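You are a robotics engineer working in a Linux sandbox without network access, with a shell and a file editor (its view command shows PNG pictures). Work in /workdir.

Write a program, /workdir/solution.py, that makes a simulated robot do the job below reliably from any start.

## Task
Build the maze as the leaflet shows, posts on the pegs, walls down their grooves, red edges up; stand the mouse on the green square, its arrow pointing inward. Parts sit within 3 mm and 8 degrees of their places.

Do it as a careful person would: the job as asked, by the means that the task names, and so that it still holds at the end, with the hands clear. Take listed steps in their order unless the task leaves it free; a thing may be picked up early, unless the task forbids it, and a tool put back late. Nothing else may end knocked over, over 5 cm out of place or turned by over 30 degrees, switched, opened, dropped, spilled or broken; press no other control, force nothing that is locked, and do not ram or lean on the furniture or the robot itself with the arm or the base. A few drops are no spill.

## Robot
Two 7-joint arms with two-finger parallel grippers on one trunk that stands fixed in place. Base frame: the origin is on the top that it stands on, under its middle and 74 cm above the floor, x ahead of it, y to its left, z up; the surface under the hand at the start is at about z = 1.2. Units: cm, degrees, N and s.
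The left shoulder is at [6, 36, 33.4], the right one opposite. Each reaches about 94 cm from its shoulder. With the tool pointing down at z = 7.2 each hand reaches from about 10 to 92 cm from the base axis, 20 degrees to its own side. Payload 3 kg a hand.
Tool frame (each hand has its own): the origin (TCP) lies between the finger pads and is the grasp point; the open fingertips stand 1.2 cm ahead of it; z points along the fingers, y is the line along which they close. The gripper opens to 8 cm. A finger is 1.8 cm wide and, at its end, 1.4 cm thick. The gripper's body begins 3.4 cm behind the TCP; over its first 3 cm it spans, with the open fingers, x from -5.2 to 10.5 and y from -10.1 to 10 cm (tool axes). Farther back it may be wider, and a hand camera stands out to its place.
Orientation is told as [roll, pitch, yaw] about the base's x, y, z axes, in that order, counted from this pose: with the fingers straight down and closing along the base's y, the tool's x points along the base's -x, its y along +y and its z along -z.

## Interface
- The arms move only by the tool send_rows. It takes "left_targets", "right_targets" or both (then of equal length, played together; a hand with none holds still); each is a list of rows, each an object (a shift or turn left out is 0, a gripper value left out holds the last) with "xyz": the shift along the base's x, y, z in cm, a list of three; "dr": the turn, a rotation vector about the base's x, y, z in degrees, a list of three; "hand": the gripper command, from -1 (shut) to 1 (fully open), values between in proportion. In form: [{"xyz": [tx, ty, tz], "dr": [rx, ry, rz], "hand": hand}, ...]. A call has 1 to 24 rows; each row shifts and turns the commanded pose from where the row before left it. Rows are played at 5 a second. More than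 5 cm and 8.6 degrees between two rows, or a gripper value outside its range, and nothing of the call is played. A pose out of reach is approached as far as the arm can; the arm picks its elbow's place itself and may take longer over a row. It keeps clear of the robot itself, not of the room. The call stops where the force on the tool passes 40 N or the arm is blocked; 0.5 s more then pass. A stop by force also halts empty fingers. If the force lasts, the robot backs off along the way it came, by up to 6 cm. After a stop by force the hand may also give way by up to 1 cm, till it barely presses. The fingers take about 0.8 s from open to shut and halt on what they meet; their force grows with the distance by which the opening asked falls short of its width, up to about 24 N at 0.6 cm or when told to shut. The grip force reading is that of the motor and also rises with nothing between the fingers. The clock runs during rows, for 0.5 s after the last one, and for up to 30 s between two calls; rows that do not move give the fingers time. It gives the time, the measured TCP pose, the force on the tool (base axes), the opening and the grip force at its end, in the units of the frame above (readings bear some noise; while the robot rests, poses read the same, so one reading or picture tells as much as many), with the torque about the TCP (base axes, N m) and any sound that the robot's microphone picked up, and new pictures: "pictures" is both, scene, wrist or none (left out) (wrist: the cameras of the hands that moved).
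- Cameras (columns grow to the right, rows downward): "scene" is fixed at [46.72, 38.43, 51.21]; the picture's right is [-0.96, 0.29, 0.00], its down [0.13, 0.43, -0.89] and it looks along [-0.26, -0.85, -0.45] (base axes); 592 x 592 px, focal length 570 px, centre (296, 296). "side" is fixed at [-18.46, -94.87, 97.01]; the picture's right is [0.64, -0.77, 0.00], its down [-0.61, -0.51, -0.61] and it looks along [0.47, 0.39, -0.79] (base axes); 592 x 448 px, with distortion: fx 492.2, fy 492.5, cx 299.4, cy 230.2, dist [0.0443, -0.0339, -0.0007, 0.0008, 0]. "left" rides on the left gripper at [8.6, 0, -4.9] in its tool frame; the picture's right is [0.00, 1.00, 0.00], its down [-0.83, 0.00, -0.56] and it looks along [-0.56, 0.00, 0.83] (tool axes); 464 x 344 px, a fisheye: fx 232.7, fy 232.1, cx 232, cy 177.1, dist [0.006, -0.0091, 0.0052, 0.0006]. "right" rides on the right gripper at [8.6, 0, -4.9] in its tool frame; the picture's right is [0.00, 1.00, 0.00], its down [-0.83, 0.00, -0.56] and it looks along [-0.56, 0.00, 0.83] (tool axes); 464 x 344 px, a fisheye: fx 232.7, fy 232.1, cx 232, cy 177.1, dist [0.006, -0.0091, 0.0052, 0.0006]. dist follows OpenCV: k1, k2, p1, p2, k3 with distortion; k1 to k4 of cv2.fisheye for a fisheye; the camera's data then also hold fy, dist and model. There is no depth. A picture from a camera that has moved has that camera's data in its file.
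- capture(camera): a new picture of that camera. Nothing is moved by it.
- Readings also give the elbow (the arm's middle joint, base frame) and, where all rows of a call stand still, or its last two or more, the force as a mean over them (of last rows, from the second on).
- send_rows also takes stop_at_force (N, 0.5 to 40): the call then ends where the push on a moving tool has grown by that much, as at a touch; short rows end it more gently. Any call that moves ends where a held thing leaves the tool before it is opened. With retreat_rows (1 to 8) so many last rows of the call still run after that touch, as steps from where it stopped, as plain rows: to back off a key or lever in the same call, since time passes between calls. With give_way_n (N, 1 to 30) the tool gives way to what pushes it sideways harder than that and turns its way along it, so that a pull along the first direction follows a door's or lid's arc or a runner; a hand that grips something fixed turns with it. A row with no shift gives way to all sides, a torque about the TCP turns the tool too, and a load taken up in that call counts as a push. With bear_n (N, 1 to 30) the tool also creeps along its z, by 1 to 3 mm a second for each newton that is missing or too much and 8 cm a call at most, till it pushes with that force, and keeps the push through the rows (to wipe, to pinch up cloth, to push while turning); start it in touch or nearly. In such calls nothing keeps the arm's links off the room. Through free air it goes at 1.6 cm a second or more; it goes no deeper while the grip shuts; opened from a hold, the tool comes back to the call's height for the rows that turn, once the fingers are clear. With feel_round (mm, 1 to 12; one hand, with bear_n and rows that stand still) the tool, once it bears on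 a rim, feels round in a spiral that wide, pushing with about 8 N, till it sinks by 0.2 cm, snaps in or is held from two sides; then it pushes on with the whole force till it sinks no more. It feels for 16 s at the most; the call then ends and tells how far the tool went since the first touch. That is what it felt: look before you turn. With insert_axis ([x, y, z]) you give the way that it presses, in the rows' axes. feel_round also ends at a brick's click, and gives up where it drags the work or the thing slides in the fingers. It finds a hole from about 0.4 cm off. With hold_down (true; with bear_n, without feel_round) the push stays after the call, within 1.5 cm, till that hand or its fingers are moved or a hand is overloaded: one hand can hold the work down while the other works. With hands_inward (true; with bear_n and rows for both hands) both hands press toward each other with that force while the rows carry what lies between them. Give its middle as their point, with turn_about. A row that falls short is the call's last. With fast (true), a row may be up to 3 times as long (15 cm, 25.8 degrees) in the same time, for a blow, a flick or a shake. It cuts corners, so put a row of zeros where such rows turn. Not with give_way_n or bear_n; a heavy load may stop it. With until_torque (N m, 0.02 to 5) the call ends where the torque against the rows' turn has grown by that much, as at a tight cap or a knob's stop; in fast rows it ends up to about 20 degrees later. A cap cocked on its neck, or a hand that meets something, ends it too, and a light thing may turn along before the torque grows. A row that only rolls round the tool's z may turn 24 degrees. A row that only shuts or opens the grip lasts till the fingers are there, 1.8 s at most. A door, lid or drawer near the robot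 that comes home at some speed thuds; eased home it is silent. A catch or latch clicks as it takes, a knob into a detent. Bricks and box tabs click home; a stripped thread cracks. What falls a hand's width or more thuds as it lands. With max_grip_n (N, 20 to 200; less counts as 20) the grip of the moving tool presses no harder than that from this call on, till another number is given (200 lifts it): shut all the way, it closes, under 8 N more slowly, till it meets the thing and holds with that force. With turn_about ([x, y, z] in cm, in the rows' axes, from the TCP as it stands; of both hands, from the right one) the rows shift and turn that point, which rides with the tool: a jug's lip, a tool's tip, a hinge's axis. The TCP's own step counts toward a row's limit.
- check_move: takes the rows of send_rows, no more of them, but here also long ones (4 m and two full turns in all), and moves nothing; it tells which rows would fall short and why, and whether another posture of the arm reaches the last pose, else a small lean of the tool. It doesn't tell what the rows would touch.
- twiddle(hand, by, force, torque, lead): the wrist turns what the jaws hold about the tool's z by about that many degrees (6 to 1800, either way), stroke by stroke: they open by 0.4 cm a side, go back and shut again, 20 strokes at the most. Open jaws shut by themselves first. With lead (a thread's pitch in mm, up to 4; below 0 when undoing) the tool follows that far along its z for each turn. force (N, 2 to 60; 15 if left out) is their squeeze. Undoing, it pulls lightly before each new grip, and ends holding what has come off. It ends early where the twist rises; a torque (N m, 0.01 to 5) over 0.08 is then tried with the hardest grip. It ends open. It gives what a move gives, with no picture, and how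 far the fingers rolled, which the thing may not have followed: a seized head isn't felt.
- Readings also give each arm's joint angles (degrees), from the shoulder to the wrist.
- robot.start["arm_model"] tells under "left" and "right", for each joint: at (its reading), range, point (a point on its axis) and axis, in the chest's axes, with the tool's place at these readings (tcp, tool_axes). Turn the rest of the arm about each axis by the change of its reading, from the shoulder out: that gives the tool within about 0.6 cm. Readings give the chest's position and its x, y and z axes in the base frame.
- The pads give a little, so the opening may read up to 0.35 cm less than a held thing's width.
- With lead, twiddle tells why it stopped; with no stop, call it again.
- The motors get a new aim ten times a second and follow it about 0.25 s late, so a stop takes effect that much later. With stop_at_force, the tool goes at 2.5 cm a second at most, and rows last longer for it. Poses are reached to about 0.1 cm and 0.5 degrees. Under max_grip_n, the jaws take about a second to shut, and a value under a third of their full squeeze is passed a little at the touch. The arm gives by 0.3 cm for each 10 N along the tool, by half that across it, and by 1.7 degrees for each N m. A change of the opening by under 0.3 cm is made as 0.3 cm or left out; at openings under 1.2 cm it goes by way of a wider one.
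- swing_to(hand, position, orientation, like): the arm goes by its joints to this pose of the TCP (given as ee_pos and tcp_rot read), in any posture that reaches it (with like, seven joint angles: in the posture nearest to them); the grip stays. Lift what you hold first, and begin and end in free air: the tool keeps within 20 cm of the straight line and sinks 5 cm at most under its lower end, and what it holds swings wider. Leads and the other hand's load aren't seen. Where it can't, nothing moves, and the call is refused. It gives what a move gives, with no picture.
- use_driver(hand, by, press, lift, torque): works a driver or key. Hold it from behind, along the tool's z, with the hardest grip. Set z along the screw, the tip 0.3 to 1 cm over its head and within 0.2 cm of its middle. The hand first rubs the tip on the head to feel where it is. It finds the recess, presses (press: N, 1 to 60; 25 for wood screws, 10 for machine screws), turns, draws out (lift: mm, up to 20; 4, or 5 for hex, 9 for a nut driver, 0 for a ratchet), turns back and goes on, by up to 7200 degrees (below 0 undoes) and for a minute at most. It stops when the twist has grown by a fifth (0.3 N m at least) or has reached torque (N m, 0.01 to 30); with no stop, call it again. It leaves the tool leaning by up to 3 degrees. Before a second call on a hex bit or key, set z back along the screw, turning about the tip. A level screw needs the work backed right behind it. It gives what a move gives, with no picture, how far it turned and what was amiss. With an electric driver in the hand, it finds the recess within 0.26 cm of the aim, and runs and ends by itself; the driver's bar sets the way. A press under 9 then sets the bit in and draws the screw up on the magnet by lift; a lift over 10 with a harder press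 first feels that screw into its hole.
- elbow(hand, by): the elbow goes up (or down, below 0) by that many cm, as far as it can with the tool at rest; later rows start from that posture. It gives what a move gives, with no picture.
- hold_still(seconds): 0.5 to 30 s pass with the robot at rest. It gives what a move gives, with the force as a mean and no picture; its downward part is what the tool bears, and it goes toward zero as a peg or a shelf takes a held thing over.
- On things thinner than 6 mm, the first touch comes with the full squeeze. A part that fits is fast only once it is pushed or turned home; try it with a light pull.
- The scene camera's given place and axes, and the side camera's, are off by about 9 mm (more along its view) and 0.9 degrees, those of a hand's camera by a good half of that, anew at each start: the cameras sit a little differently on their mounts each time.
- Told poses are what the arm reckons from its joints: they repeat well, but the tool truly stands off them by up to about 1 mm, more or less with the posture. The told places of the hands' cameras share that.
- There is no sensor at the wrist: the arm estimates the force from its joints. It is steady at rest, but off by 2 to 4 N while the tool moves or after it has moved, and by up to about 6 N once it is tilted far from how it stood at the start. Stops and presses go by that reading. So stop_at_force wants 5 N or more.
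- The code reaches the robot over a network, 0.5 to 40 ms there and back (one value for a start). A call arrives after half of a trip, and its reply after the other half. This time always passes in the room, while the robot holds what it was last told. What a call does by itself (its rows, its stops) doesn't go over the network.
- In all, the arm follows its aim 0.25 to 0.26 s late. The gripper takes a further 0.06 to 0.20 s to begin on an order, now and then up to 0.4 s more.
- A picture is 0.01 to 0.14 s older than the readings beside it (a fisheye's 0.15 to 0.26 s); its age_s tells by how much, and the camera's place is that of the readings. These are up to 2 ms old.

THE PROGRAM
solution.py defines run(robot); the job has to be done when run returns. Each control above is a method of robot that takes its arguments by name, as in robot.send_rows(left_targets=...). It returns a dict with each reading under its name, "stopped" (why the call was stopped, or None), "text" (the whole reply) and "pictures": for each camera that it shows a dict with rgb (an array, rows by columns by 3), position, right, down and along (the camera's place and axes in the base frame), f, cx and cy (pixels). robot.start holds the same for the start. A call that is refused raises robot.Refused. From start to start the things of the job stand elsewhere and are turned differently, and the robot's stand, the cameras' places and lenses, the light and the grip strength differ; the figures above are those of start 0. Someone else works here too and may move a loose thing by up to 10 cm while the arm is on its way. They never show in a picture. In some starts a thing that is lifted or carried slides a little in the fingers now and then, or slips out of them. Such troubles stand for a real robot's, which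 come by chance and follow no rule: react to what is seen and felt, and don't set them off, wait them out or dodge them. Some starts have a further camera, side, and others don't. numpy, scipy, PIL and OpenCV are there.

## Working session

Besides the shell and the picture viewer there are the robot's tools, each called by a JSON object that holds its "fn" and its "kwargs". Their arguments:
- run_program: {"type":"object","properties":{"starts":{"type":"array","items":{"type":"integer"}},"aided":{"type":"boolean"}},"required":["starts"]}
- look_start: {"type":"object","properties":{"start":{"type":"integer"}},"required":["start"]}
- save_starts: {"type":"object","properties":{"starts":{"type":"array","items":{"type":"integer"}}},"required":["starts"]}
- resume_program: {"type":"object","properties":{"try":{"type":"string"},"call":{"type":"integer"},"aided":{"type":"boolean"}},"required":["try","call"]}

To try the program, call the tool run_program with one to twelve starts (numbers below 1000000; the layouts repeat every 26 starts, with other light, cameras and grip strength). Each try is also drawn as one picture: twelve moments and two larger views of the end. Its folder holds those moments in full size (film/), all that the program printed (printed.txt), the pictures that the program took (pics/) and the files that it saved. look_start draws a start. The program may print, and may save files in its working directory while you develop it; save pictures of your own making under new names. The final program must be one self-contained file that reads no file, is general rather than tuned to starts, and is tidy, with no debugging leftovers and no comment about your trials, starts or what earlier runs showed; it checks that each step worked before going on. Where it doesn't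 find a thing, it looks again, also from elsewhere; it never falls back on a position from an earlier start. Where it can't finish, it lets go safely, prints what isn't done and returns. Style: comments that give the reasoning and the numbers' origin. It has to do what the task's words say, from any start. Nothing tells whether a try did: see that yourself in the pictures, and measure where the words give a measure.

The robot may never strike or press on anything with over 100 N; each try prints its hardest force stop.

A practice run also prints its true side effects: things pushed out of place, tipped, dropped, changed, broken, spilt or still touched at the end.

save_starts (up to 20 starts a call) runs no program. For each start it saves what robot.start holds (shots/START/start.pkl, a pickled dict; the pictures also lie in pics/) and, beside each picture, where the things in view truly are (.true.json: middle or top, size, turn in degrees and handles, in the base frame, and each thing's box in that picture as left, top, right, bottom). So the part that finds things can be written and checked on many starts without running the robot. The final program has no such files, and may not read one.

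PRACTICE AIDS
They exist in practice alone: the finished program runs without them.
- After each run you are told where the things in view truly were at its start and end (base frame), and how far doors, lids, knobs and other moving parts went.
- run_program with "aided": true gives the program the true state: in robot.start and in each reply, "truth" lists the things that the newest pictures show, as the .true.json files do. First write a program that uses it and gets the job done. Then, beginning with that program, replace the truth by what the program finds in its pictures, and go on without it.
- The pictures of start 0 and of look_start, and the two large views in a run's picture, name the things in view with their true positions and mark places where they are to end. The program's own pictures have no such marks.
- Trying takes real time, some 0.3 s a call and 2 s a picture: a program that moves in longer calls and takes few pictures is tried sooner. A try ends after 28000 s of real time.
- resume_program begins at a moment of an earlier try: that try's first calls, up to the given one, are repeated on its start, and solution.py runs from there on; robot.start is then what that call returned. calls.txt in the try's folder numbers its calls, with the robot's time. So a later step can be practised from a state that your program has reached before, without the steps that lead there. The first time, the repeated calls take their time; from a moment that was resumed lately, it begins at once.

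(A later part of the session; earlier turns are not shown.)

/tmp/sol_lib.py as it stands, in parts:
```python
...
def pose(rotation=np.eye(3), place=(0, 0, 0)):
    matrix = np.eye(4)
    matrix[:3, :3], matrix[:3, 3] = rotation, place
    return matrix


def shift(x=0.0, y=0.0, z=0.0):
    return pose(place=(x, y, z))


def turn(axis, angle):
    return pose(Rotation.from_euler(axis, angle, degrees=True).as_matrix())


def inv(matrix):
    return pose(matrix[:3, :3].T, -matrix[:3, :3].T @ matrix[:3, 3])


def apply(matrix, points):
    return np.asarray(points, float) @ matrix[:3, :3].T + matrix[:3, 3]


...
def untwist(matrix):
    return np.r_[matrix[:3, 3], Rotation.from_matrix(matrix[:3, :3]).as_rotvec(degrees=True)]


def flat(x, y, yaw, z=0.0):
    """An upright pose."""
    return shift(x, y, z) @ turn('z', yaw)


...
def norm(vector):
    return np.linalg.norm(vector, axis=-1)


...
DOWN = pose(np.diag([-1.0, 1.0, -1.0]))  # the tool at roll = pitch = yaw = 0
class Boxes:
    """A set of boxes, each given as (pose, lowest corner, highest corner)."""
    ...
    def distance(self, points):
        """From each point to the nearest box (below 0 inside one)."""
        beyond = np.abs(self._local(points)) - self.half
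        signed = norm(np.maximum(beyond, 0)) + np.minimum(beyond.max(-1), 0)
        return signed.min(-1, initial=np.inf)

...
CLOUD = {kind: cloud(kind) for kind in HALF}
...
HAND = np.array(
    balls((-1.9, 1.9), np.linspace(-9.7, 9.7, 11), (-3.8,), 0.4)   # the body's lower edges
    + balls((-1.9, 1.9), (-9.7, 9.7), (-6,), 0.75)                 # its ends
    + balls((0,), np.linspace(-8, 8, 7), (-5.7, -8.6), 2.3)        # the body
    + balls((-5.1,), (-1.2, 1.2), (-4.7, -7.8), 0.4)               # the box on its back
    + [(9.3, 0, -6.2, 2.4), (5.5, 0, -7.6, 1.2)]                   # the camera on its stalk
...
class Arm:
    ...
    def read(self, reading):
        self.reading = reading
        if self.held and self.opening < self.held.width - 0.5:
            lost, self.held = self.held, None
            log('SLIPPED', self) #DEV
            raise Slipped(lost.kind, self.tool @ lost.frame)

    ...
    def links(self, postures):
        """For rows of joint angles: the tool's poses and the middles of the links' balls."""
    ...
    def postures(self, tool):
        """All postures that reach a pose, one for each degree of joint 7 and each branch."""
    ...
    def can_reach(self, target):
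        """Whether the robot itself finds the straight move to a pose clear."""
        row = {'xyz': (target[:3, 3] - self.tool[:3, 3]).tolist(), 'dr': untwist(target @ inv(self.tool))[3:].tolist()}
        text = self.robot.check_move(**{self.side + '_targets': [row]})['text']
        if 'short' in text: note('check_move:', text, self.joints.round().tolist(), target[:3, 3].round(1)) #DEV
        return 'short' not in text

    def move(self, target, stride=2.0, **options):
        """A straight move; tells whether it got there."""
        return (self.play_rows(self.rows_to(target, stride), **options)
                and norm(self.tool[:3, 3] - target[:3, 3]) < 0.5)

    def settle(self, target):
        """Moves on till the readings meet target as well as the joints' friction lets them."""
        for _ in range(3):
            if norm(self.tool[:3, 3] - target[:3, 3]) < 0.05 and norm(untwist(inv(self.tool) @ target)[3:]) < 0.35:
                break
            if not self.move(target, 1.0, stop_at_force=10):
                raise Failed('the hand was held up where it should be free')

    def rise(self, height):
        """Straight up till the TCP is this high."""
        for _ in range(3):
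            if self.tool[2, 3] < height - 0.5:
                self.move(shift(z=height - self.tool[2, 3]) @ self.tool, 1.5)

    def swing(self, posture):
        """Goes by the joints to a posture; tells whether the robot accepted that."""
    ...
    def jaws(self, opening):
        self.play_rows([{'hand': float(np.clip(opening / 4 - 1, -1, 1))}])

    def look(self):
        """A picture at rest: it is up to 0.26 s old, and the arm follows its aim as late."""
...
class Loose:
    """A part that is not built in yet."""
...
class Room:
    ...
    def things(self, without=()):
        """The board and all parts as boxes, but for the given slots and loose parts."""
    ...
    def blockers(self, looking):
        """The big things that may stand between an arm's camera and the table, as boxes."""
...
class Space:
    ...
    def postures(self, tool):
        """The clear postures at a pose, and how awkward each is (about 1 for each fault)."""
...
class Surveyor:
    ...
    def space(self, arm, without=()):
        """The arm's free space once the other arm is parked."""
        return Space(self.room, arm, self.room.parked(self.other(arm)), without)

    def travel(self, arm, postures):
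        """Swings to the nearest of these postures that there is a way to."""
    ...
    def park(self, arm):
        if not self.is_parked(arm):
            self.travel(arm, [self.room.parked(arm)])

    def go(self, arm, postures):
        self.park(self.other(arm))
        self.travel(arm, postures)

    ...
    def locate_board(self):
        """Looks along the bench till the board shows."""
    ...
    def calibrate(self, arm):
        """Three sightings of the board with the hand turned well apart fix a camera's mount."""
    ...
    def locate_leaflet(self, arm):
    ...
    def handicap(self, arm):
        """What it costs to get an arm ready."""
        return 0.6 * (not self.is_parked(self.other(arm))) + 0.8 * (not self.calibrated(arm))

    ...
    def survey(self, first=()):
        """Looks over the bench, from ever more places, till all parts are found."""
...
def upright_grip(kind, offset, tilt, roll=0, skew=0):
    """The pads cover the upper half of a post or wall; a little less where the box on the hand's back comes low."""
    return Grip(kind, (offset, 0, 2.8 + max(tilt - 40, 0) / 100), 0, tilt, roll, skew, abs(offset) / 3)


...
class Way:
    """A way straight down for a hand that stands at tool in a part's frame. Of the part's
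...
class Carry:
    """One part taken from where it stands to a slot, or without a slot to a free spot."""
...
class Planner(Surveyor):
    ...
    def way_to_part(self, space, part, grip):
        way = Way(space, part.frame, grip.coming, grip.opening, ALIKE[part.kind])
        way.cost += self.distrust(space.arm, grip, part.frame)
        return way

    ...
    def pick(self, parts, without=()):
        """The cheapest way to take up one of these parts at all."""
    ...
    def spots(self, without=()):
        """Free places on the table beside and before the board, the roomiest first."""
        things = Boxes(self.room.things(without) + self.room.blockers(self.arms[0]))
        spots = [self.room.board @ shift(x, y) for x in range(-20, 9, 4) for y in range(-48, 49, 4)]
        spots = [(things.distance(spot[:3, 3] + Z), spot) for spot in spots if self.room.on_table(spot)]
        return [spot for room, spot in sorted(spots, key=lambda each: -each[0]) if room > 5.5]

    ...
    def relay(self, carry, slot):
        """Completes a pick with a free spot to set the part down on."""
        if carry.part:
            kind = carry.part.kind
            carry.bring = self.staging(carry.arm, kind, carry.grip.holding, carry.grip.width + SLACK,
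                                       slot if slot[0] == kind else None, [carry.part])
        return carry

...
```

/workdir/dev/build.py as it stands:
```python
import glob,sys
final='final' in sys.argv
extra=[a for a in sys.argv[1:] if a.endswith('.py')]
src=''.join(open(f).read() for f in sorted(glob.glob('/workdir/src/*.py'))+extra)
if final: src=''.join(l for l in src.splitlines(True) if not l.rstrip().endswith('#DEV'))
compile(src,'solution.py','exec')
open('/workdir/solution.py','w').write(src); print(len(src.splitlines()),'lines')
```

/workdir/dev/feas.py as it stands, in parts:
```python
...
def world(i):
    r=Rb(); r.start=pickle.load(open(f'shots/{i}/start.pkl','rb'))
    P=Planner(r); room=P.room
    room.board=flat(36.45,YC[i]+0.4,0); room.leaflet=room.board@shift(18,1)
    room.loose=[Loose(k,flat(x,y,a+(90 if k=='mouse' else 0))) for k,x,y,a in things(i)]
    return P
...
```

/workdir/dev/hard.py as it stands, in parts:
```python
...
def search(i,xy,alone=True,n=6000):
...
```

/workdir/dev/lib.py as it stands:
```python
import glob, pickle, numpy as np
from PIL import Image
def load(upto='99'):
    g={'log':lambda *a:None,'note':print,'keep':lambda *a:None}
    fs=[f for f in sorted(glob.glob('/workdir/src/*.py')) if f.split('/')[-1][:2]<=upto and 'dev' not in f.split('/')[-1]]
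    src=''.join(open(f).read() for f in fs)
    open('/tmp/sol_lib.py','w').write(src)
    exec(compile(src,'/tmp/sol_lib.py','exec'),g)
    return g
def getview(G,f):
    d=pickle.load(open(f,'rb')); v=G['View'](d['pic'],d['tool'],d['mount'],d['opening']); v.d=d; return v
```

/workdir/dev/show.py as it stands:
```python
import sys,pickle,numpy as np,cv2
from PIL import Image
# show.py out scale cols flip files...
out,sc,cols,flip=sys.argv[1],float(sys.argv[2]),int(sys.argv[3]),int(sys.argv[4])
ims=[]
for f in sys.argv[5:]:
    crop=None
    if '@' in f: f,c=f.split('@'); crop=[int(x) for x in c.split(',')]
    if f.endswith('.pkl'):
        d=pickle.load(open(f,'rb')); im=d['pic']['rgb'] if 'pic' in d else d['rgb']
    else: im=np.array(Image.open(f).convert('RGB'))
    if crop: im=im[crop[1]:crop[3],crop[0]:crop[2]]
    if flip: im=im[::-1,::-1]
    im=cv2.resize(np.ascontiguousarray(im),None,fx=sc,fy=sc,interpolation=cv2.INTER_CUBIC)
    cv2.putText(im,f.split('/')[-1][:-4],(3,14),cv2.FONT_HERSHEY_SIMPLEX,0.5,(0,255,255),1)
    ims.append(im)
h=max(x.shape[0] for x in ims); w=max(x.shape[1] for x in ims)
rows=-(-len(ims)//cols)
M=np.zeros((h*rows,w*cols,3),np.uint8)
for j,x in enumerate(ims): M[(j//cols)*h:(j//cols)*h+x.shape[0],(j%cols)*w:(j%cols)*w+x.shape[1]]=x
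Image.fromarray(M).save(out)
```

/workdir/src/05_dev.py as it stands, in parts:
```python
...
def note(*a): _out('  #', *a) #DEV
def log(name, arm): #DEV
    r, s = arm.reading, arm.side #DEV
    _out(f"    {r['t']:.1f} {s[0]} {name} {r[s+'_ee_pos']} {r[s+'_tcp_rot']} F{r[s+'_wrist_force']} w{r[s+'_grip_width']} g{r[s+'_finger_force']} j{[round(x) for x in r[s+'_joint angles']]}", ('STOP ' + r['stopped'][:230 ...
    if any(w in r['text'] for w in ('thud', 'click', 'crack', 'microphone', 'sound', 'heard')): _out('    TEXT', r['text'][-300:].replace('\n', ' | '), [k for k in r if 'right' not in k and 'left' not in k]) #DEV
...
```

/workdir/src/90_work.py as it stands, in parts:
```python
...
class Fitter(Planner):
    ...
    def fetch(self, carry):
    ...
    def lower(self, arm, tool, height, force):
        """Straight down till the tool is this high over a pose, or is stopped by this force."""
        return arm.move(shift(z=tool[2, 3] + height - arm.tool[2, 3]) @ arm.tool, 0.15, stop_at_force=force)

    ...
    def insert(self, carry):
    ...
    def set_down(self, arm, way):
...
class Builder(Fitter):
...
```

```bash
cd /workdir; cat > dev/t16.py <<'E'
import sys,re; sys.path.insert(0,'dev')
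from feas import *
P=world(3); R,L=P.arms
def gap(ql,qr):
    tl,ml=L.links(ql); tr,mr=R.links(qr)
    ob=np.vstack([mr[0],apply(tr[0],[(0,-6,-5),(0,6,-5),(9,0,-6),(0,0,-14),(0,0,-22)])]); orad=np.r_[Arm.LINK_RADII,7,7,3,7,5]
    mine=np.vstack([ml[0],apply(tl[0],HAND[:,:3])]); mrad=np.r_[Arm.LINK_RADII,HAND[:,3]]
    d=norm(mine[:,None]-ob[None])-mrad[:,None]-orad[None]
    i,j=np.unravel_index(d.argmin(),d.shape); return round(d.min(),1),i,j
out=set()
for f in sorted(glob.glob('runs/01[34]_start*/log.txt')):
    qr=None
    for l in open(f):
        m=re.match(r'\s+[\d.]+ ([lr]) (\S+) .* j(\[.*?\])',l)
        if m:
            j=np.array(eval(m.group(3)),float)
            if m.group(1)=='r': qr=j
            elif qr is not None:
                g=gap(j,qr)
                if g[0]<14: out.add((g[0],f[5:16],'OK '+m.group(2)[:5],g[1:],tuple(j.astype(int)),tuple(qr.astype(int))))
        m=re.search(r'REFUSED swing left (\[.*?\]) (\[.*?\])',l)
        if m and qr is not None:
            j=np.array(eval(m.group(2))); g=gap(j,qr)
            if g[0]<14: out.add((g[0],f[5:16],'REF',g[1:],tuple(j.astype(int)),tuple(qr.astype(int))))
for o in sorted(out)[:50]: print(str(o).replace('np.int64','').replace('np.float64','').replace('(','').replace(')',''))
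E
python dev/t16.py; grep -l "other arm" runs/01*/*.txt
```

```text
3.1, '013_start21', 'OK swing', 38, 12, 15, 18, 53, 128, -73, 16, -111, -67, -25, -2, 120, -1, 85, -44
3.1, '013_start21', 'REF', 0, 12, 66, 60, 14, 59, -14, 62, -100, -67, -25, -2, 120, -1, 85, -44
3.6, '013_start21', 'REF', 0, 12, 52, 68, 44, 57, -43, 69, -90, -67, -25, -2, 120, -1, 85, -44
3.6, '013_start21', 'REF', 0, 12, 56, 65, 34, 58, -33, 66, -93, -67, -25, -2, 120, -1, 85, -44
3.8, '013_start21', 'REF', 0, 12, 60, 62, 25, 58, -25, 64, -96, -67, -25, -2, 120, -1, 85, -44
4.1, '013_start3/', 'OK rows', 62, 12, 41, 50, 38, 93, -38, 50, -86, -67, -25, -2, 120, -1, 85, -44
4.1, '013_start3/', 'OK swing', 62, 12, 40, 48, 39, 94, -37, 52, -87, -67, -25, -2, 120, -1, 85, -44
4.1, '013_start4/', 'OK swing', 62, 12, 36, 50, 45, 99, -32, 53, -102, -39, -25, 0, 120, 0, 85, -40
4.2, '013_start3/', 'OK rows', 62, 12, 41, 51, 38, 93, -38, 50, -86, -67, -25, -2, 120, -1, 85, -44
4.5, '013_start21', 'OK rows', 62, 12, 49, 28, 29, 124, -25, 33, 23, -67, -25, -2, 120, -1, 85, -44
4.5, '013_start21', 'OK swing', 62, 12, 49, 28, 29, 124, -25, 33, 24, -67, -25, -2, 120, -1, 85, -44
4.5, '013_start3/', 'OK rows', 62, 12, 40, 49, 39, 93, -37, 51, -87, -67, -25, -2, 120, -1, 85, -44
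4.9, '013_start3/', 'OK rows', 62, 12, 41, 51, 37, 93, -39, 49, -86, -67, -25, -2, 120, -1, 85, -44
5.1, '013_start21', 'REF', 0, 12, 56, 66, 33, 55, -33, 67, -95, -67, -25, -2, 120, -1, 85, -44
5.2, '013_start21', 'REF', 0, 12, 60, 64, 24, 55, -24, 65, -98, -67, -25, -2, 120, -1, 85, -44
5.2, '013_start3/', 'OK rows', 62, 12, 40, 50, 38, 93, -38, 51, -86, -67, -25, -2, 120, -1, 85, -44
5.4, '013_start3/', 'OK rows', 62, 12, 42, 54, 36, 92, -40, 47, -85, -67, -25, -2, 120, -1, 85, -44
5.5, '013_start21', 'OK rows', 60, 12, 42, 32, 37, 93, -32, 76, -31, -67, -25, -2, 120, -1, 85, -44
5.5, '013_start21', 'OK swing', 60, 12, 42, 32, 37, 93, -32, 76, -31, -67, -25, -2, 120, -1, 85, -44
5.6, '013_start21', 'OK rows', 62, 12, 50, 32, 26, 123, -28, 31, 25, -67, -25, -2, 120, -1, 85, -44
5.8, '013_start21', 'OK swing', 59, 12, 32, 30, 46, 103, -46, 58, -81, -67, -25, -2, 120, -1, 85, -44
5.9, '013_start3/', 'OK rows', 62, 12, 42, 55, 36, 91, -40, 48, -85, -67, -25, -2, 120, -1, 85, -44
6.2, '013_start3/', 'OK swing', 38, 12, 11, 19, 53, 129, -72, 15, -114, -67, -25, -2, 120, -1, 85, -44
6.5, '013_start21', 'OK rows', 62, 12, 53, 36, 23, 122, -31, 27, 27, -67, -25, -2, 120, -1, 85, -44
6.5, '013_start3/', 'OK swing', 24, 12, 73, 22, -3, 118, 96, 29, -34, -67, -25, -2, 120, -1, 85, -44
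6.5, '013_start3/', 'OK swing', 62, 12, 96, 27, -16, 124, 32, 26, -69, -67, -25, -2, 120, -1, 85, -44
6.6, '013_start21', 'REF', 0, 12, 44, 81, 70, 52, -70, 80, -87, -67, -25, -2, 120, -1, 85, -44
6.7, '013_start3/', 'OK rows', 57, 12, 65, 34, 11, 109, 154, 23, 12, -67, -25, -2, 120, -1, 85, -44
6.7, '013_start3/', 'OK rows', 62, 12, 42, 55, 35, 92, -40, 47, -85, -67, -25, -2, 120, -1, 85, -44
6.7, '013_start4/', 'OK swing', 61, 12, 26, 20, 48, 119, -63, 55, -67, -40, -25, 0, 120, 0, 85, -40
6.9, '013_start3/', 'OK rows', 57, 12, 65, 34, 11, 109, 154, 22, 12, -67, -25, -2, 120, -1, 85, -44
7.0, '013_start3/', 'OK rows', 62, 12, 94, 31, -14, 122, 36, 24, -73, -67, -25, -2, 120, -1, 85, -44
7.2, '013_start3/', 'OK swing', 57, 12, 65, 35, 11, 109, 153, 24, 12, -67, -25, -2, 120, -1, 85, -44
7.3, '013_start3/', 'OK rows', 62, 12, 96, 27, -17, 124, 34, 26, -71, -67, -25, -2, 120, -1, 85, -44
7.3, '013_start3/', 'OK swing', 60, 12, 39, 33, 39, 92, -33, 77, -33, -67, -25, -2, 120, -1, 85, -44
7.4, '013_start3/', 'OK rows', 60, 12, 39, 33, 39, 92, -33, 77, -34, -67, -25, -2, 120, -1, 85, -44
7.5, '013_start21', 'REF', 0, 12, 50, 66, 40, 58, -22, 64, -68, -67, -25, -2, 120, -1, 85, -44
7.5, '013_start4/', 'OK swing', 59, 12, 34, 38, 44, 97, -30, 57, -92, -39, -25, 0, 120, 0, 85, -40
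7.8, '013_start21', 'OK swing', 35, 8, -8, 14, 80, 94, 8, 56, -19, -67, -25, -2, 120, -1, 85, -44
7.8, '013_start21', 'REF', 0, 12, 60, 60, 18, 59, 1, 59, -75, -67, -25, -2, 120, -1, 85, -44
7.9, '013_start21', 'OK swing', 60, 12, 41, 22, 30, 110, -25, 60, -8, -67, -25, -2, 120, -1, 85, -44
8.8, '013_start3/', 'OK rows', 57, 12, 66, 38, 10, 108, 155, 26, 10, -67, -25, -2, 120, -1, 85, -44
8.8, '013_start3/', 'OK rows', 62, 12, 91, 36, -10, 121, 39, 20, -76, -67, -25, -2, 120, -1, 85, -44
8.8, '013_start3/', 'OK swing', 59, 12, 28, 31, 48, 102, -46, 59, -84, -67, -25, -2, 120, -1, 85, -44
9.1, '013_start3/', 'OK rows', 1, 12, 66, 37, 9, 109, 156, 26, 9, -67, -25, -2, 120, -1, 85, -44
9.4, '013_start3/', 'OK rows', 1, 12, 66, 40, 9, 107, 156, 27, 9, -67, -25, -2, 120, -1, 85, -44
9.8, '013_start21', 'OK swing', 35, 12, 48, 58, 39, 52, -27, 74, -67, -67, -25, -2, 120, -1, 85, -44
10.1, '013_start3/', 'OK rows', 1, 12, 66, 40, 9, 108, 155, 26, 9, -67, -25, -2, 120, -1, 85, -44
10.8, '013_start21', 'OK swing', 24, 12, 32, 46, 56, 66, 1, 60, -63, -67, -25, -2, 120, -1, 85, -44
11.4, '013_start4/', 'OK swing', 57, 12, 8, 23, 57, 131, 64, 27, 26, -40, -25, 0, 120, 0, 85, -40
runs/014_start21/printed.txt
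```

```bash
cd /workdir; python dev/show.py /tmp/a.png 4.5 3 0 runs/013_start21/v040.pkl@140,30,290,180 runs/013_start21/v041.pkl@160,100,310,250 runs/013_start4/v013.pkl@230,190,380,340 runs/013_start4/v014.pkl@250,150,400,300 runs/013_start4/v016.pkl@160,110,310,260 runs/013_start21/v039.pkl@157,150,307,300
```

```text
(no output)
```

View /tmp/a.png

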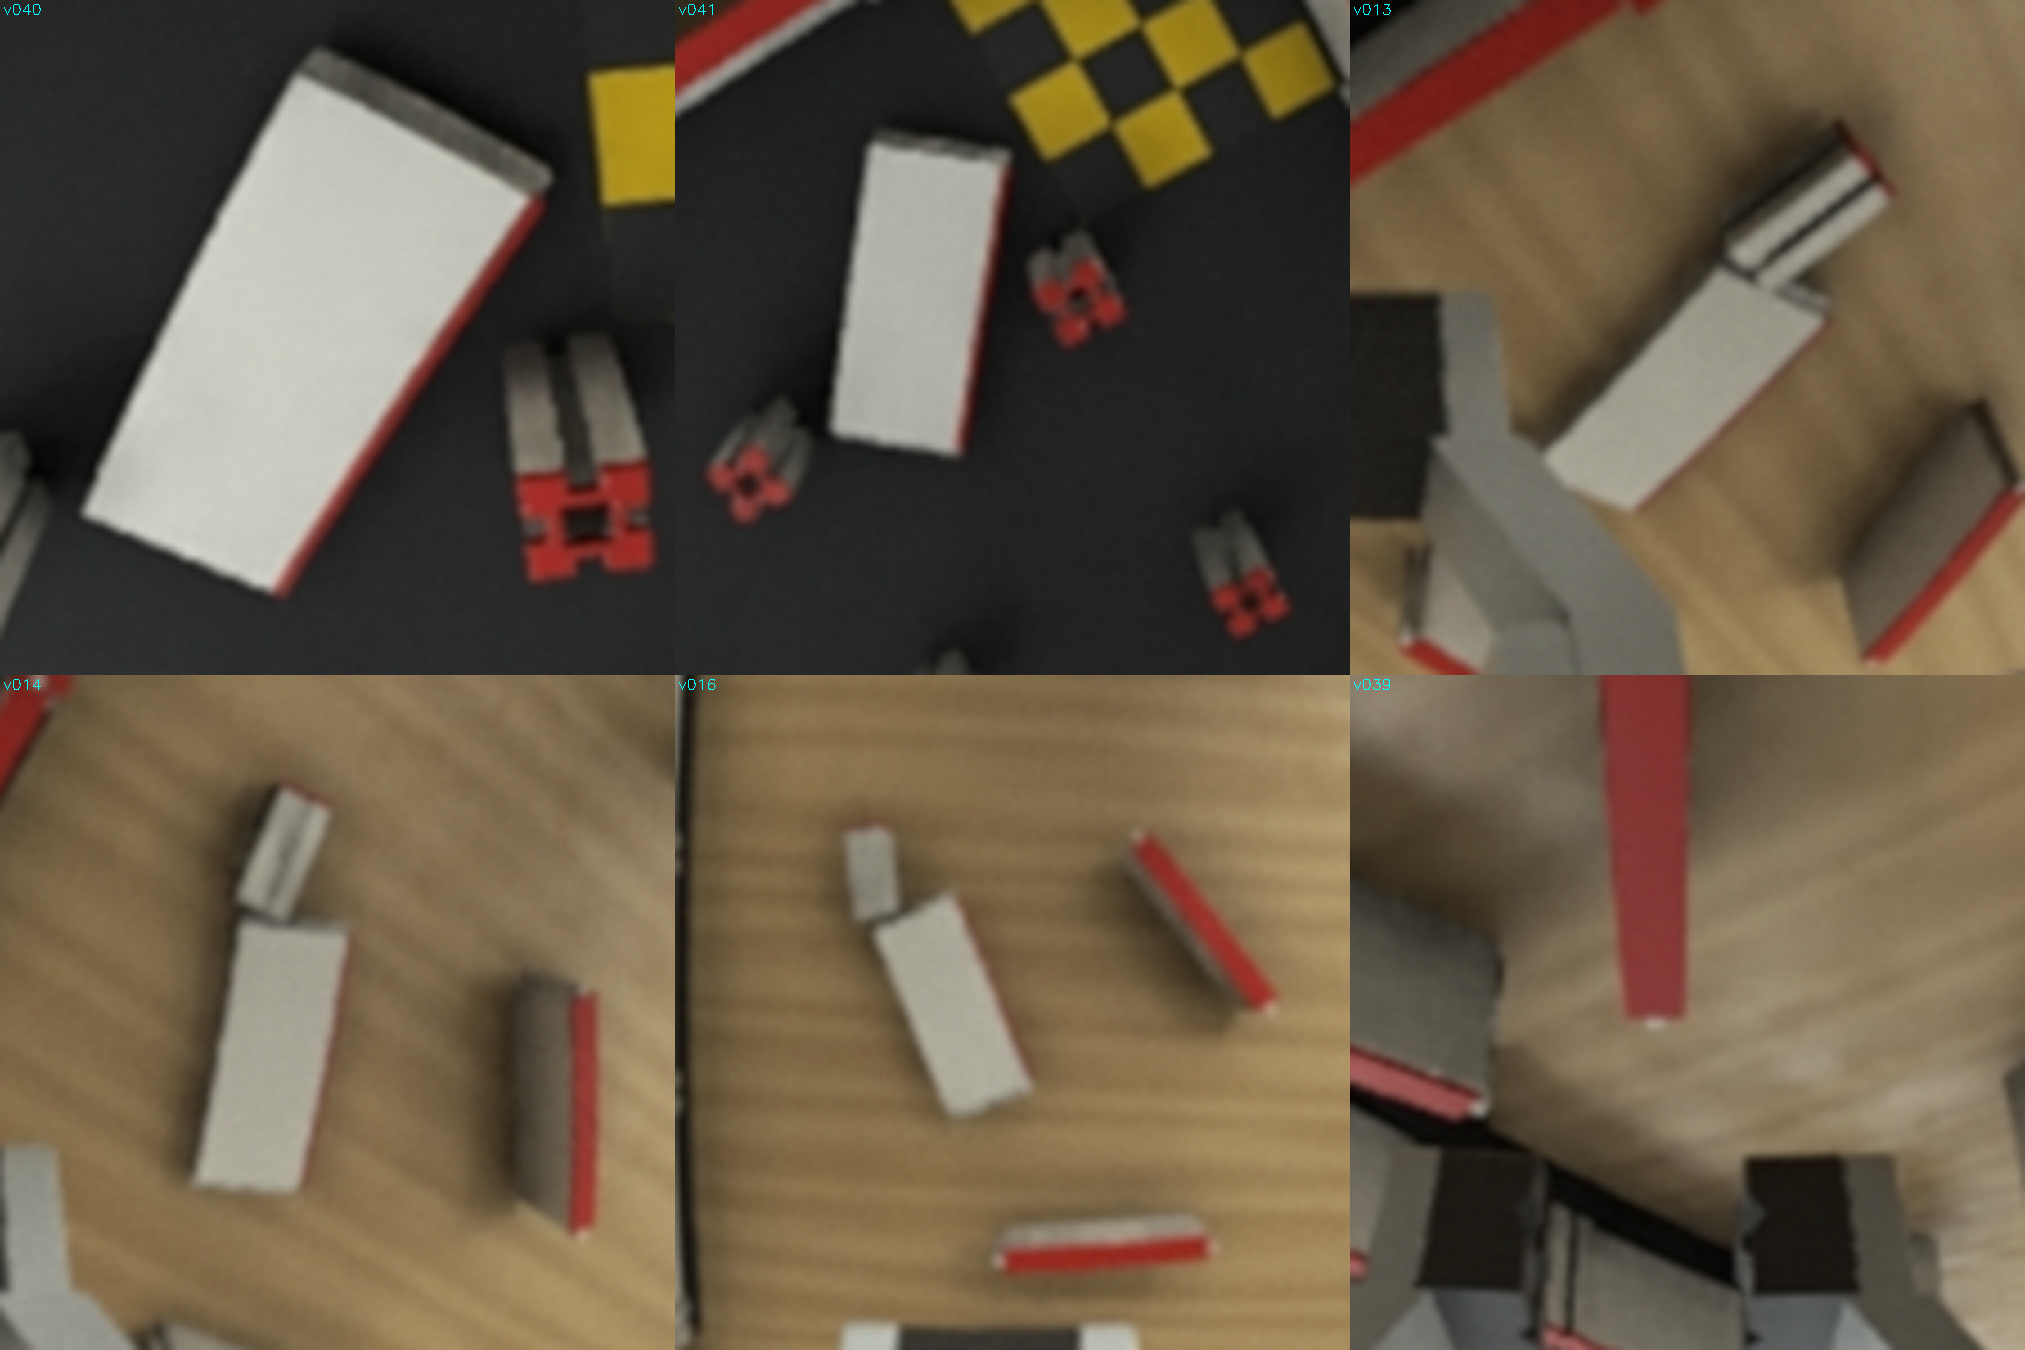

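```bash
cd /workdir; cat > dev/x5.py <<'E'


def resting(kind, rotation):
    points = apply(rotation, CLOUD[kind]); low, high = points.min(0), points.max(0)
    return shift(-(low[0] + high[0]) / 2, -(low[1] + high[1]) / 2, -low[2]) @ rotation

def run(robot):
    B = Builder(robot); room = B.room
    arm = B.locate_board(); B.calibrate(arm); B.locate_leaflet(arm); B.survey()
    done = []
    for trial in range(2):
        grip = upright_grip('wall', 3.6, 48)
        best = Carry()
        for arm, part in itertools.product(B.arms, [p for p in room.loose if p.kind == 'wall' and p.frame[2, 2] > 0.9]):
            f = B.way_to_part(B.space(arm), part, grip)
            if f.cost + B.handicap(arm) < best.cost: best = Carry(f.cost + B.handicap(arm), arm, part, grip, f)
        arm = best.arm
        lie = max((resting('wall', turn('y', a)) for a in (90, -90)), key=lambda l: (l @ grip.holding)[2, 3])
        note('tool in lie', untwist(lie @ grip.holding @ DOWN).round(1))
        sp = B.space(arm, [best.part])
        way = min((Way(sp, s @ turn('z', y) @ lie, grip.holding, 1.7) for s in B.spots([best.part])[:12] for y in range(0, 360, 45)), key=lambda w: w.cost)
        note('plan', arm.side, best.cost, way.cost, way.frame[:3, 3])
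        B.fetch(best)
        B.go(arm, way.postures)
        tool = way.frame @ grip.holding
        arm.move(shift(z=1.0) @ tool, 1.0); arm.settle(shift(z=0.6) @ tool)
        B.lower(arm, tool, -0.3, 5)
        note('set down', untwist(inv(tool) @ arm.tool).round(3))
        arm.held = None
        arm.jaws(1.7); arm.look(); arm.jaws(3); arm.read(robot.hold_still(seconds=2)); arm.look()
        arm.rise(arm.tool[2, 3] + 6); arm.read(robot.hold_still(seconds=5)); arm.look()
        room.loose.append(Loose('wall', way.frame))
    # topple a wall and drag it
    part = max([p for p in room.loose if p.kind == 'wall' and p.frame[2, 2] > 0.9], key=lambda p: Boxes(room.things([p]) + room.blockers(arm)).distance(p.frame[:3, 3] + Z))
    c = B.pick([part]); c = B.relay(c, ('wall',)*1 + ((2,2),(3,2))); B.fetch(c); B.set_down(c.arm, c.bring)
    arm, fr = c.arm, c.bring.frame
    arm.jaws(0)
    t0 = fr @ shift(0, -2.5, 4.4) @ c.grip.holding @ shift(*(-(inv(pose(c.grip.holding[:3,:3])) @ c.grip.holding)[:3, 3]))
    t0 = pose(arm.tool[:3, :3], apply(fr, (0, -2.5, 4.2)))
    arm.move(shift(z=4) @ t0); arm.move(t0); arm.move(pose(t0[:3, :3], apply(fr, (0, 0.8, 4.2))), 0.5, stop_at_force=15)
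    arm.rise(10); arm.look()
    t1 = pose(t0[:3, :3], apply(fr, (0, 2.4, 2.2)))
    arm.move(shift(z=5) @ t1); arm.move(shift(z=0.7) @ t1); B.lower(arm, t1, -0.6, 6); arm.look()
    t2 = shift(3, 2, 0) @ arm.tool
    arm.move(t2, 0.4, bear_n=7, insert_axis=[0, 0, -1]); note(arm.reading['text'][:400]); arm.look()
    t3 = pose(turn('z', 30)[:3, :3] @ arm.tool[:3, :3], arm.tool[:3, 3])
    arm.move(t3, 0.6, bear_n=7, insert_axis=[0, 0, -1]); note(arm.reading['text'][:400]); arm.look()
    arm.rise(10); arm.look()
    note('dragged from', untwist(fr).round(1))
    # hand to hand
    R, L = B.arms
    for a in B.arms: a.rise(15)
    for tiltA, tiltB, up in ((0, 60, 45), (45, 48, 45), (0, 36, 45)):
        W = shift(36, 0, 28) @ turn('z', -90) @ turn('x', up)
        gB = shift(3.6, 0, 2.8) @ turn('y', tiltB) @ DOWN
        opts = []
        for sx, sy in itertools.product((0, 180), (90, -90)):
            for W in [shift(36, 0, 28) @ turn('z', -90 + yz) @ turn('x', a) @ turn('y', py) for a in range(-180, 180, 30) for yz in (-30, 0, 30) for py in (-30, 0, 30)]:
                gA = shift(-3.0, 0, 1.8) @ turn('x', sy) @ turn('z', 180) @ turn('y', tiltA) @ DOWN
                qa, ca = B.space(L).postures(W @ gA)
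                if not len(qa) or sx: continue
                qb, cb = B.space(R).postures(W @ gB @ shift(z=-15))
                qc, cc = B.space(R).postures(W @ gB)
                if len(qb) and len(qc): opts.append((ca.min() + cb.min() + cc.min(), W, gA, qa[ca.argmin()], qb[cb.argmin()]))
        cost, W, gA, qa, qb = min(opts, key=lambda o: o[0])
        note('meet', tiltA, tiltB, cost, untwist(W).round(0))
        L.jaws(3.6); R.jaws(2)
        B.park(R); B.travel(L, [qa]); R.swing(qb)
        for x in (0, 2, 4):
            note('closer by', x, R.can_reach(W @ shift(x=-x) @ gB))
        R.move(W @ gB @ shift(z=-2), 1.0, stop_at_force=8); R.look(); L.look()
        R.move(W @ gB @ shift(z=-15))
E
python dev/build.py dev/x5.py
```

```text
1621 lines
```

{"fn": "run_program", "kwargs": {"starts": [9]}}

```text
start 9: the program crashed; ended at 170 s after 124 calls; force stops 0; side effects: mz wall2 is still touched; picture: runs/017_start9/film.png
truly, at the start (base frame, cm): maze post middle [32.3, -38.1, 1.8], turned 38.0 degrees; maze post middle [32.5, 30.9, 1.8], turned 31.0 degrees; maze post middle [34.9, -32.3, 1.8], turned -77.0 degrees; maze post middle [34.2, 42.7, 1.8], turned -129.0 degrees; maze post middle [29.9, -27.4, 1.8], turned 157.0 degrees; maze post middle [14.9, 20.7, 1.8], turned -174.0 degrees; maze wall middle [39.9, 49.3, 1.8], turned -54.0 degrees; maze wall middle [37.7, -26.8, 1.8], turned -172.0 degrees; maze wall middle [21.1, 41.5, 1.8], turned 172.0 degrees; maze wall middle [32.1, -21.6, 1.8], turned 167.0 degrees; maze wall middle [40.1, 36.5, 1.8], turned -166.0 degrees; maze wall middle [50.8, -39.7, 1.8], turned 82.0 degrees; maze wall middle [64.4, 28.3, 1.8], turned 69.0 degrees; maze wall middle [36.6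, -43.6, 1.8], turned -95.0 degrees; maze wall middle [32.1, 26.0, 1.8], turned 172.0 degrees; robot mouse middle [12.3, -18.3, 1.1], turned 88.0 degrees
truly, at the end (base frame, cm): maze post middle [32.3, -38.1, 1.8], turned 38.0 degrees; maze post middle [32.5, 30.9, 1.8], turned 31.0 degrees; maze post middle [34.9, -32.3, 1.8], turned -77.0 degrees; maze post middle [34.2, 42.7, 1.8], turned -129.0 degrees; maze post middle [29.9, -27.4, 1.8], turned 157.0 degrees; maze post middle [14.9, 20.7, 1.8], turned -174.0 degrees; maze wall middle [39.9, 49.3, 1.8], turned -54.0 degrees; maze wall middle [37.7, -26.8, 1.8], turned -172.0 degrees; maze wall middle [21.1, 41.3, 8.2], turned 171.0 degrees; maze wall middle [32.1, -21.6, 1.8], turned 167.0 degrees; maze wall middle [20.4, -30.1, 0.5], turned -90.0 degrees; maze wall middle [44.4, -29.9, 0.5], turned 89.0 degrees; maze wall middle [64.4, 28.3, 1.8], turned 69.0 degrees; maze wall middle [36.6, -43.6, 1.8], turned -95.0 degrees; maze wall middle [32.1, 26.0, 1.8], turned 172.0 degrees; robot mouse middle [12.3, -18.3, 1.1], turned 88.0 degrees
Traceback (most recent call last):
  File "solution.py", line 1584, in run
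    c = B.pick([part]); c = B.relay(c, ('wall',)*1 + ((2,2),(3,2))); B.fetch(c); B.set_down(c.arm, c.bring)
                                                                                 ~~~~~~~~~~^^^^^^^^^^^^^^^^
  File "solution.py", line 1487, in set_down
    self.go(arm, way.postures)
    ~~~~~~~^^^^^^^^^^^^^^^^^^^
  File "solution.py", line 1010, in go
    self.travel(arm, postures)
    ~~~~~~~~~~~^^^^^^^^^^^^^^^
  File "solution.py", line 999, in travel
    raise Failed(f'no clear way for the {arm.side} arm')
<run_path>.Failed: no clear way for the left arm
```

```bash
cd /workdir; grep -n "tool in lie" -A22 runs/017_start9/log.txt | cut -c1-140 | head -30; tail -8 runs/017_start9/log.txt | cut -c1-200; ls runs/017_start9/v*.pkl | tail -9 | xargs python dev/show.py /tmp/a.png 0.9 5 0
```

```text
137:  # tool in lie [ -1.1   0.    7.8   0.  -42.    0. ]
138-  # plan right 0.31994060591280893 0.0852866595047855 [ 42.45713315 -34.60615539   4.25      ]
139-    49.1 r rows [49.99, -38.64, 27.01] [-0.2, 34.3, -90.5] F[0.0, -2.4, 0.2] w2.03 g0.0 j[35, -13, -48, 140, 28, 60, 61] 
140-    52.1 r swing(0) [51.17, -36.02, 9.35] [-0.2, 48.2, 82.4] F[-2.8, 1.1, 3.5] w2.03 g0.0 j[43, 24, -29, 133, -42, 54, -34] 
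141-  # view v012 cpu 6
142-  #   seen wall [ 36.46 -43.58] 84.5 0.94
143-  #   seen wall [ 50.67 -39.6 ] 82.3 1.0
144-  #   seen post [ 32.06 -37.99] 38.0 1.0
145-  #   seen post [ 34.69 -32.17] 13.1 1.0
146-  # again [0. 0. 0. 0. 0. 0.] 1.0
147-    54.1 r rows [51.15, -36.08, 6.11] [-0.1, 47.7, 82.4] F[-2.2, 2.1, 2.9] w2.03 g0.1 j[42, 29, -28, 132, -41, 50, -33] 
148-    56.0 r rows [51.16, -36.02, 2.97] [0.0, 47.8, 81.9] F[-2.8, 0.7, 3.8] w2.03 g0.0 j[40, 34, -26, 130, -40, 48, -31] 
149-    57.1 r rows [51.17, -36.02, 2.97] [0.7, 47.9, 82.5] F[-2.7, 0.5, 3.9] w0.94 g37.9 j[40, 34, -26, 130, -40, 48, -32] 
150-    58.6 r rows [51.1, -35.96, 9.38] [0.5, 48.2, 82.5] F[-2.2, 1.3, 1.5] w0.94 g38.8 j[42, 24, -28, 133, -41, 55, -35] 
151-  # REFUSED swing right [42.0, 24.0, -28.0, 133.0, -41.0, 55.0, -35.0] [15.0, 17.0, -13.0, 126.0, 4.0, 79.0, -182.0] [ 45.3 -34.6  14.3]
152-  # REFUSED swing right [42.0, 24.0, -28.0, 133.0, -41.0, 55.0, -35.0] [1.0, 17.0, 0.0, 126.0, 1.0, 79.0, -179.0] [ 45.3 -34.6  14.4] [ 
153-    61.2 r swing(2) [46.65, -38.45, 14.12] [40.2, 5.4, 129.0] F[0.1, 0.9, 0.9] w0.94 g38.2 j[38, 15, -32, 133, -18, 67, -110] 
154-    63.7 r swing(3) [45.31, -34.57, 14.32] [-0.3, -41.9, -179.8] F[-1.7, -1.3, 0.2] w0.94 g37.5 j[30, 19, -29, 126, 9, 80, -186] 
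155-    65.4 r rows [45.34, -34.71, 8.91] [0.4, -41.9, 179.6] F[-1.6, -0.3, 2.4] w0.94 g37.8 j[28, 26, -27, 126, 11, 73, -188] 
156-    66.1 r rows [45.31, -34.59, 8.41] [-0.2, -42.0, -179.9] F[-1.2, -0.6, 3.0] w0.94 g38.2 j[28, 27, -26, 126, 12, 73, -188] 
157-    66.8 r rows [45.32, -34.61, 8.43] [-0.2, -42.0, -180.0] F[-1.1, -0.7, 3.1] w0.94 g38.0 j[28, 27, -26, 126, 12, 73, -188] 
158-    68.5 r rows [45.37, -34.56, 7.91] [-0.3, -42.0, -179.9] F[-1.6, -0.4, 2.5] w0.94 g38.0 j[28, 28, -26, 126, 12, 72, -188] STOP stoppe
159-  # set down [-0.016 -0.047 -0.067  0.225 -0.    -0.083]
--
166:  # tool in lie [ -1.1   0.    7.8   0.  -42.    0. ]
167-  # plan left 1.6628343964406267 0.07121783558161418 [ 18.45713366 -34.60120126   4.25      ]
168-    86.1 l rows [20.35, 75.38, 49.67] [-0.2, 0.0, 25.2] F[0.3, -1.0, 1.6] w2.03 g0.1 j[-67, -25, -2, 120, -1, 85, -44] 
169-    91.0 r swing(0) [47.24, -43.27, 49.72] [-0.1, 0.3, 0.1] F[0.5, -1.0, -1.5] w3.04 g0.1 j[-9, -25, 0, 120, 0, 85, -10] 
170-    93.2 l swing(3) [51.74, 38.89, 43.57] [13.5, 15.5, -44.1] F[1.5, -0.5, 0.7] w2.03 g0.0 j[-50, -27, 46, 124, -2, 75, -53] 
171-    95.4 l swing(1) [34.17, -2.57, 23.05] [0.1, 34.2, -119.7] F[1.1, 0.4, 0.8] w2.03 g0.1 j[-40, -31, 99, 128, 1, 64, -64] 
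    168.2 l rows [20.96, 41.41, 2.84] [-0.4, -9.7, 171.2] F[0.9, -0.6, 1.5] w0.96 g38.0 j[-13, 19, 14, 163, 140, -10, 32] 
    169.7 l rows [20.94, 41.32, 9.27] [-0.4, -9.7, 171.2] F[0.9, -0.8, -0.6] w0.96 g38.2 j[-44, 7, 37, 163, 161, -22, 2] 
  # REFUSED swing left [-44.0, 7.0, 37.0, 163.0, 161.0, -22.0, 2.0] [-34.0, 3.0, 36.0, 156.0, 73.0, -2.0, -75.0] [47.7 42.6 13.5] [  0. -22.  -4.]
  # REFUSED swing left [-44.0, 7.0, 37.0, 163.0, 161.0, -22.0, 2.0] [-39.0, 4.0, 41.0, 156.0, 71.0, -1.0, -73.0] [47.9 42.4 13.3] [ -0. -22.  -4.]
  # REFUSED swing left [-44.0, 7.0, 37.0, 163.0, 161.0, -22.0, 2.0] [-45.0, 2.0, 43.0, 152.0, 75.0, -5.0, -85.0] [50.8 47.3 17.4] [  9. -27. -10.]
  # REFUSED swing left [-44.0, 7.0, 37.0, 163.0, 161.0, -22.0, 2.0] [-18.0, -0.0, 18.0, 152.0, 83.0, -6.0, -91.0] [50.  46.9 18.3] [ 10. -28.  -9.]
  # REFUSED swing left [-44.0, 7.0, 37.0, 163.0, 161.0, -22.0, 2.0] [-50.0, 8.0, 45.0, 142.0, 81.0, 14.0, -84.0] [57.1 42.6 17.4] [-19. -31.   5.]
  # REFUSED swing left [-44.0, 7.0, 37.0, 163.0, 161.0, -22.0, 2.0] [-69.0, 0.0, 62.0, 153.0, 72.0, 14.0, -67.0] [49.  44.7 14.9] [-15. -21.  12.]
```

View /tmp/a.png

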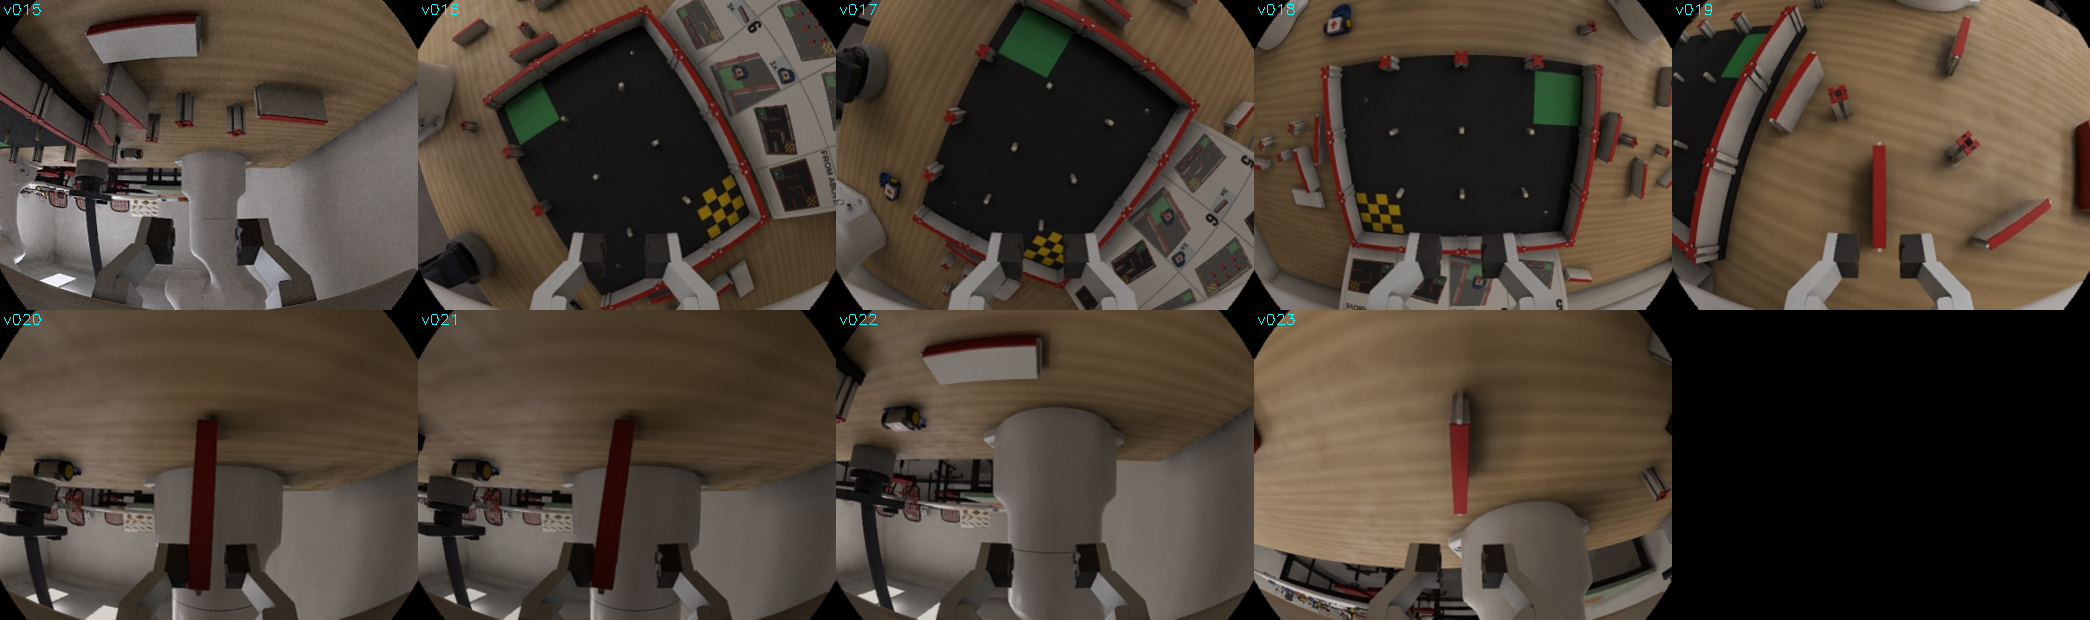

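```bash
cd /workdir; tail -22 runs/017_start9/calls.txt | cut -c1-150; python - <<'E'
s=open('dev/x5.py').read()
head=s[:s.index('    done = []')].replace('B.locate_leaflet(arm); B.survey()','B.locate_leaflet(arm)')
mid='''    arm = B.arms[0]
    room.loose = [Loose('wall', flat(44.4, -29.9, 89) @ resting('wall', turn('x', 90))), Loose('wall', flat(37.7,-26.8,8)), Loose('wall', flat(36.6,-43.6,85))]
    t1 = flat(44.4, -29.9, 0, 2.2) @ DOWN
    arm.jaws(0)
    way = Way(B.space(arm), t1, np.eye(4), 0.1, shorts=(0.5,))
    note(way.cost)
    B.go(arm, way.postures); arm.look()
    arm.move(shift(z=0.7) @ t1); B.lower(arm, t1, -0.6, 6); arm.look()
    t2 = shift(3, -2, 0) @ arm.tool
    arm.move(t2, 0.4, bear_n=7, insert_axis=[0, 0, -1]); note(arm.reading['text'][:400]); arm.look()
    t3 = pose(turn('z', 30)[:3, :3] @ arm.tool[:3, :3], arm.tool[:3, 3])
    arm.move(t3, 0.6, bear_n=7, insert_axis=[0, 0, -1]); note(arm.reading['text'][:400]); arm.look()
    arm.rise(10); arm.look()
'''
open('dev/x6.py','w').write(head+mid+s[s.index('    # hand to hand'):])
E
python dev/build.py dev/x6.py
```

```text
95 124.3 s send_rows
96 125.3 s hold_still
97 125.3 s capture
98 126.2 s send_rows
99 128.7 s hold_still
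100 129.7 s hold_still
101 129.7 s capture
102 131.1 s send_rows
103 136.6 s hold_still
104 137.6 s hold_still
105 137.6 s capture
106 155.2 s send_rows
107 158.6 s swing_to
108 160.4 s swing_to
109 163.2 s swing_to
110 164.2 s hold_still
111 164.2 s capture
112 164.3 s check_move
113 165.2 s send_rows
114 167.1 s send_rows
115 168.2 s send_rows
116 169.7 s send_rows
1594 lines
```

{"fn": "resume_program", "kwargs": {"try": "runs/017_start9", "call": 105}}

```text
start 9: the program crashed; ended at 138 s after 0 calls; force stops 0; side effects: none; picture: runs/018_start9/film.png
truly, at the start (base frame, cm): maze post middle [32.3, -38.1, 1.8], turned 38.0 degrees; maze post middle [32.5, 30.9, 1.8], turned 31.0 degrees; maze post middle [34.9, -32.3, 1.8], turned -77.0 degrees; maze post middle [34.2, 42.7, 1.8], turned -129.0 degrees; maze post middle [29.9, -27.4, 1.8], turned 157.0 degrees; maze post middle [14.9, 20.7, 1.8], turned -174.0 degrees; maze wall middle [39.9, 49.3, 1.8], turned -54.0 degrees; maze wall middle [37.7, -26.8, 1.8], turned -172.0 degrees; maze wall middle [21.1, 41.5, 1.8], turned 172.0 degrees; maze wall middle [32.1, -21.6, 1.8], turned 167.0 degrees; maze wall middle [40.1, 36.5, 1.8], turned -166.0 degrees; maze wall middle [50.8, -39.7, 1.8], turned 82.0 degrees; maze wall middle [64.4, 28.3, 1.8], turned 69.0 degrees; maze wall middle [36.6, -43.6, 1.8], turned -95.0 degrees; maze wall middle [32.1, 26.0, 1.8], turned 172.0 degrees; robot mouse middle [12.3, -18.3, 1.1], turned 88.0 degrees
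truly, at the end (base frame, cm): maze post middle [32.3, -38.1, 1.8], turned 38.0 degrees; maze post middle [32.5, 30.9, 1.8], turned 31.0 degrees; maze post middle [34.9, -32.3, 1.8], turned -77.0 degrees; maze post middle [34.2, 42.7, 1.8], turned -129.0 degrees; maze post middle [29.9, -27.4, 1.8], turned 157.0 degrees; maze post middle [14.9, 20.7, 1.8], turned -174.0 degrees; maze wall middle [39.9, 49.3, 1.8], turned -54.0 degrees; maze wall middle [37.7, -26.8, 1.8], turned -172.0 degrees; maze wall middle [21.1, 41.5, 1.8], turned 172.0 degrees; maze wall middle [32.1, -21.6, 1.8], turned 167.0 degrees; maze wall middle [20.4, -29.7, 0.5], turned -89.0 degrees; maze wall middle [44.3, -39.6, 0.5], turned -90.0 degrees; maze wall middle [64.4, 28.3, 1.8], turned 69.0 degrees; maze wall middle [36.6, -43.6, 1.8], turned -95.0 degrees; maze wall middle [32.1, 26.0, 1.8], turned 172.0 degrees; robot mouse middle [12.3, -18.3, 1.1], turned 88.0 degrees
Traceback (most recent call last):
  File "solution.py", line 1557, in run
    B = Builder(robot); room = B.room
  File "solution.py", line 1269, in __init__
    super().__init__(robot)
    ~~~~~~~~~~~~~~~~^^^^^^^
  File "solution.py", line 979, in __init__
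    self.arms = [Arm(robot, 'right'), Arm(robot, 'left')]
                 ~~~^^^^^^^^^^^^^^^^
  File "solution.py", line 514, in __init__
    self.told_mount = inv(self.tool) @ camera_pose(robot.start['pictures'][side])
                                                   ~~~~~~~~~~~~~~~~~~~~~~~^^^^^^
KeyError: 'right'
```

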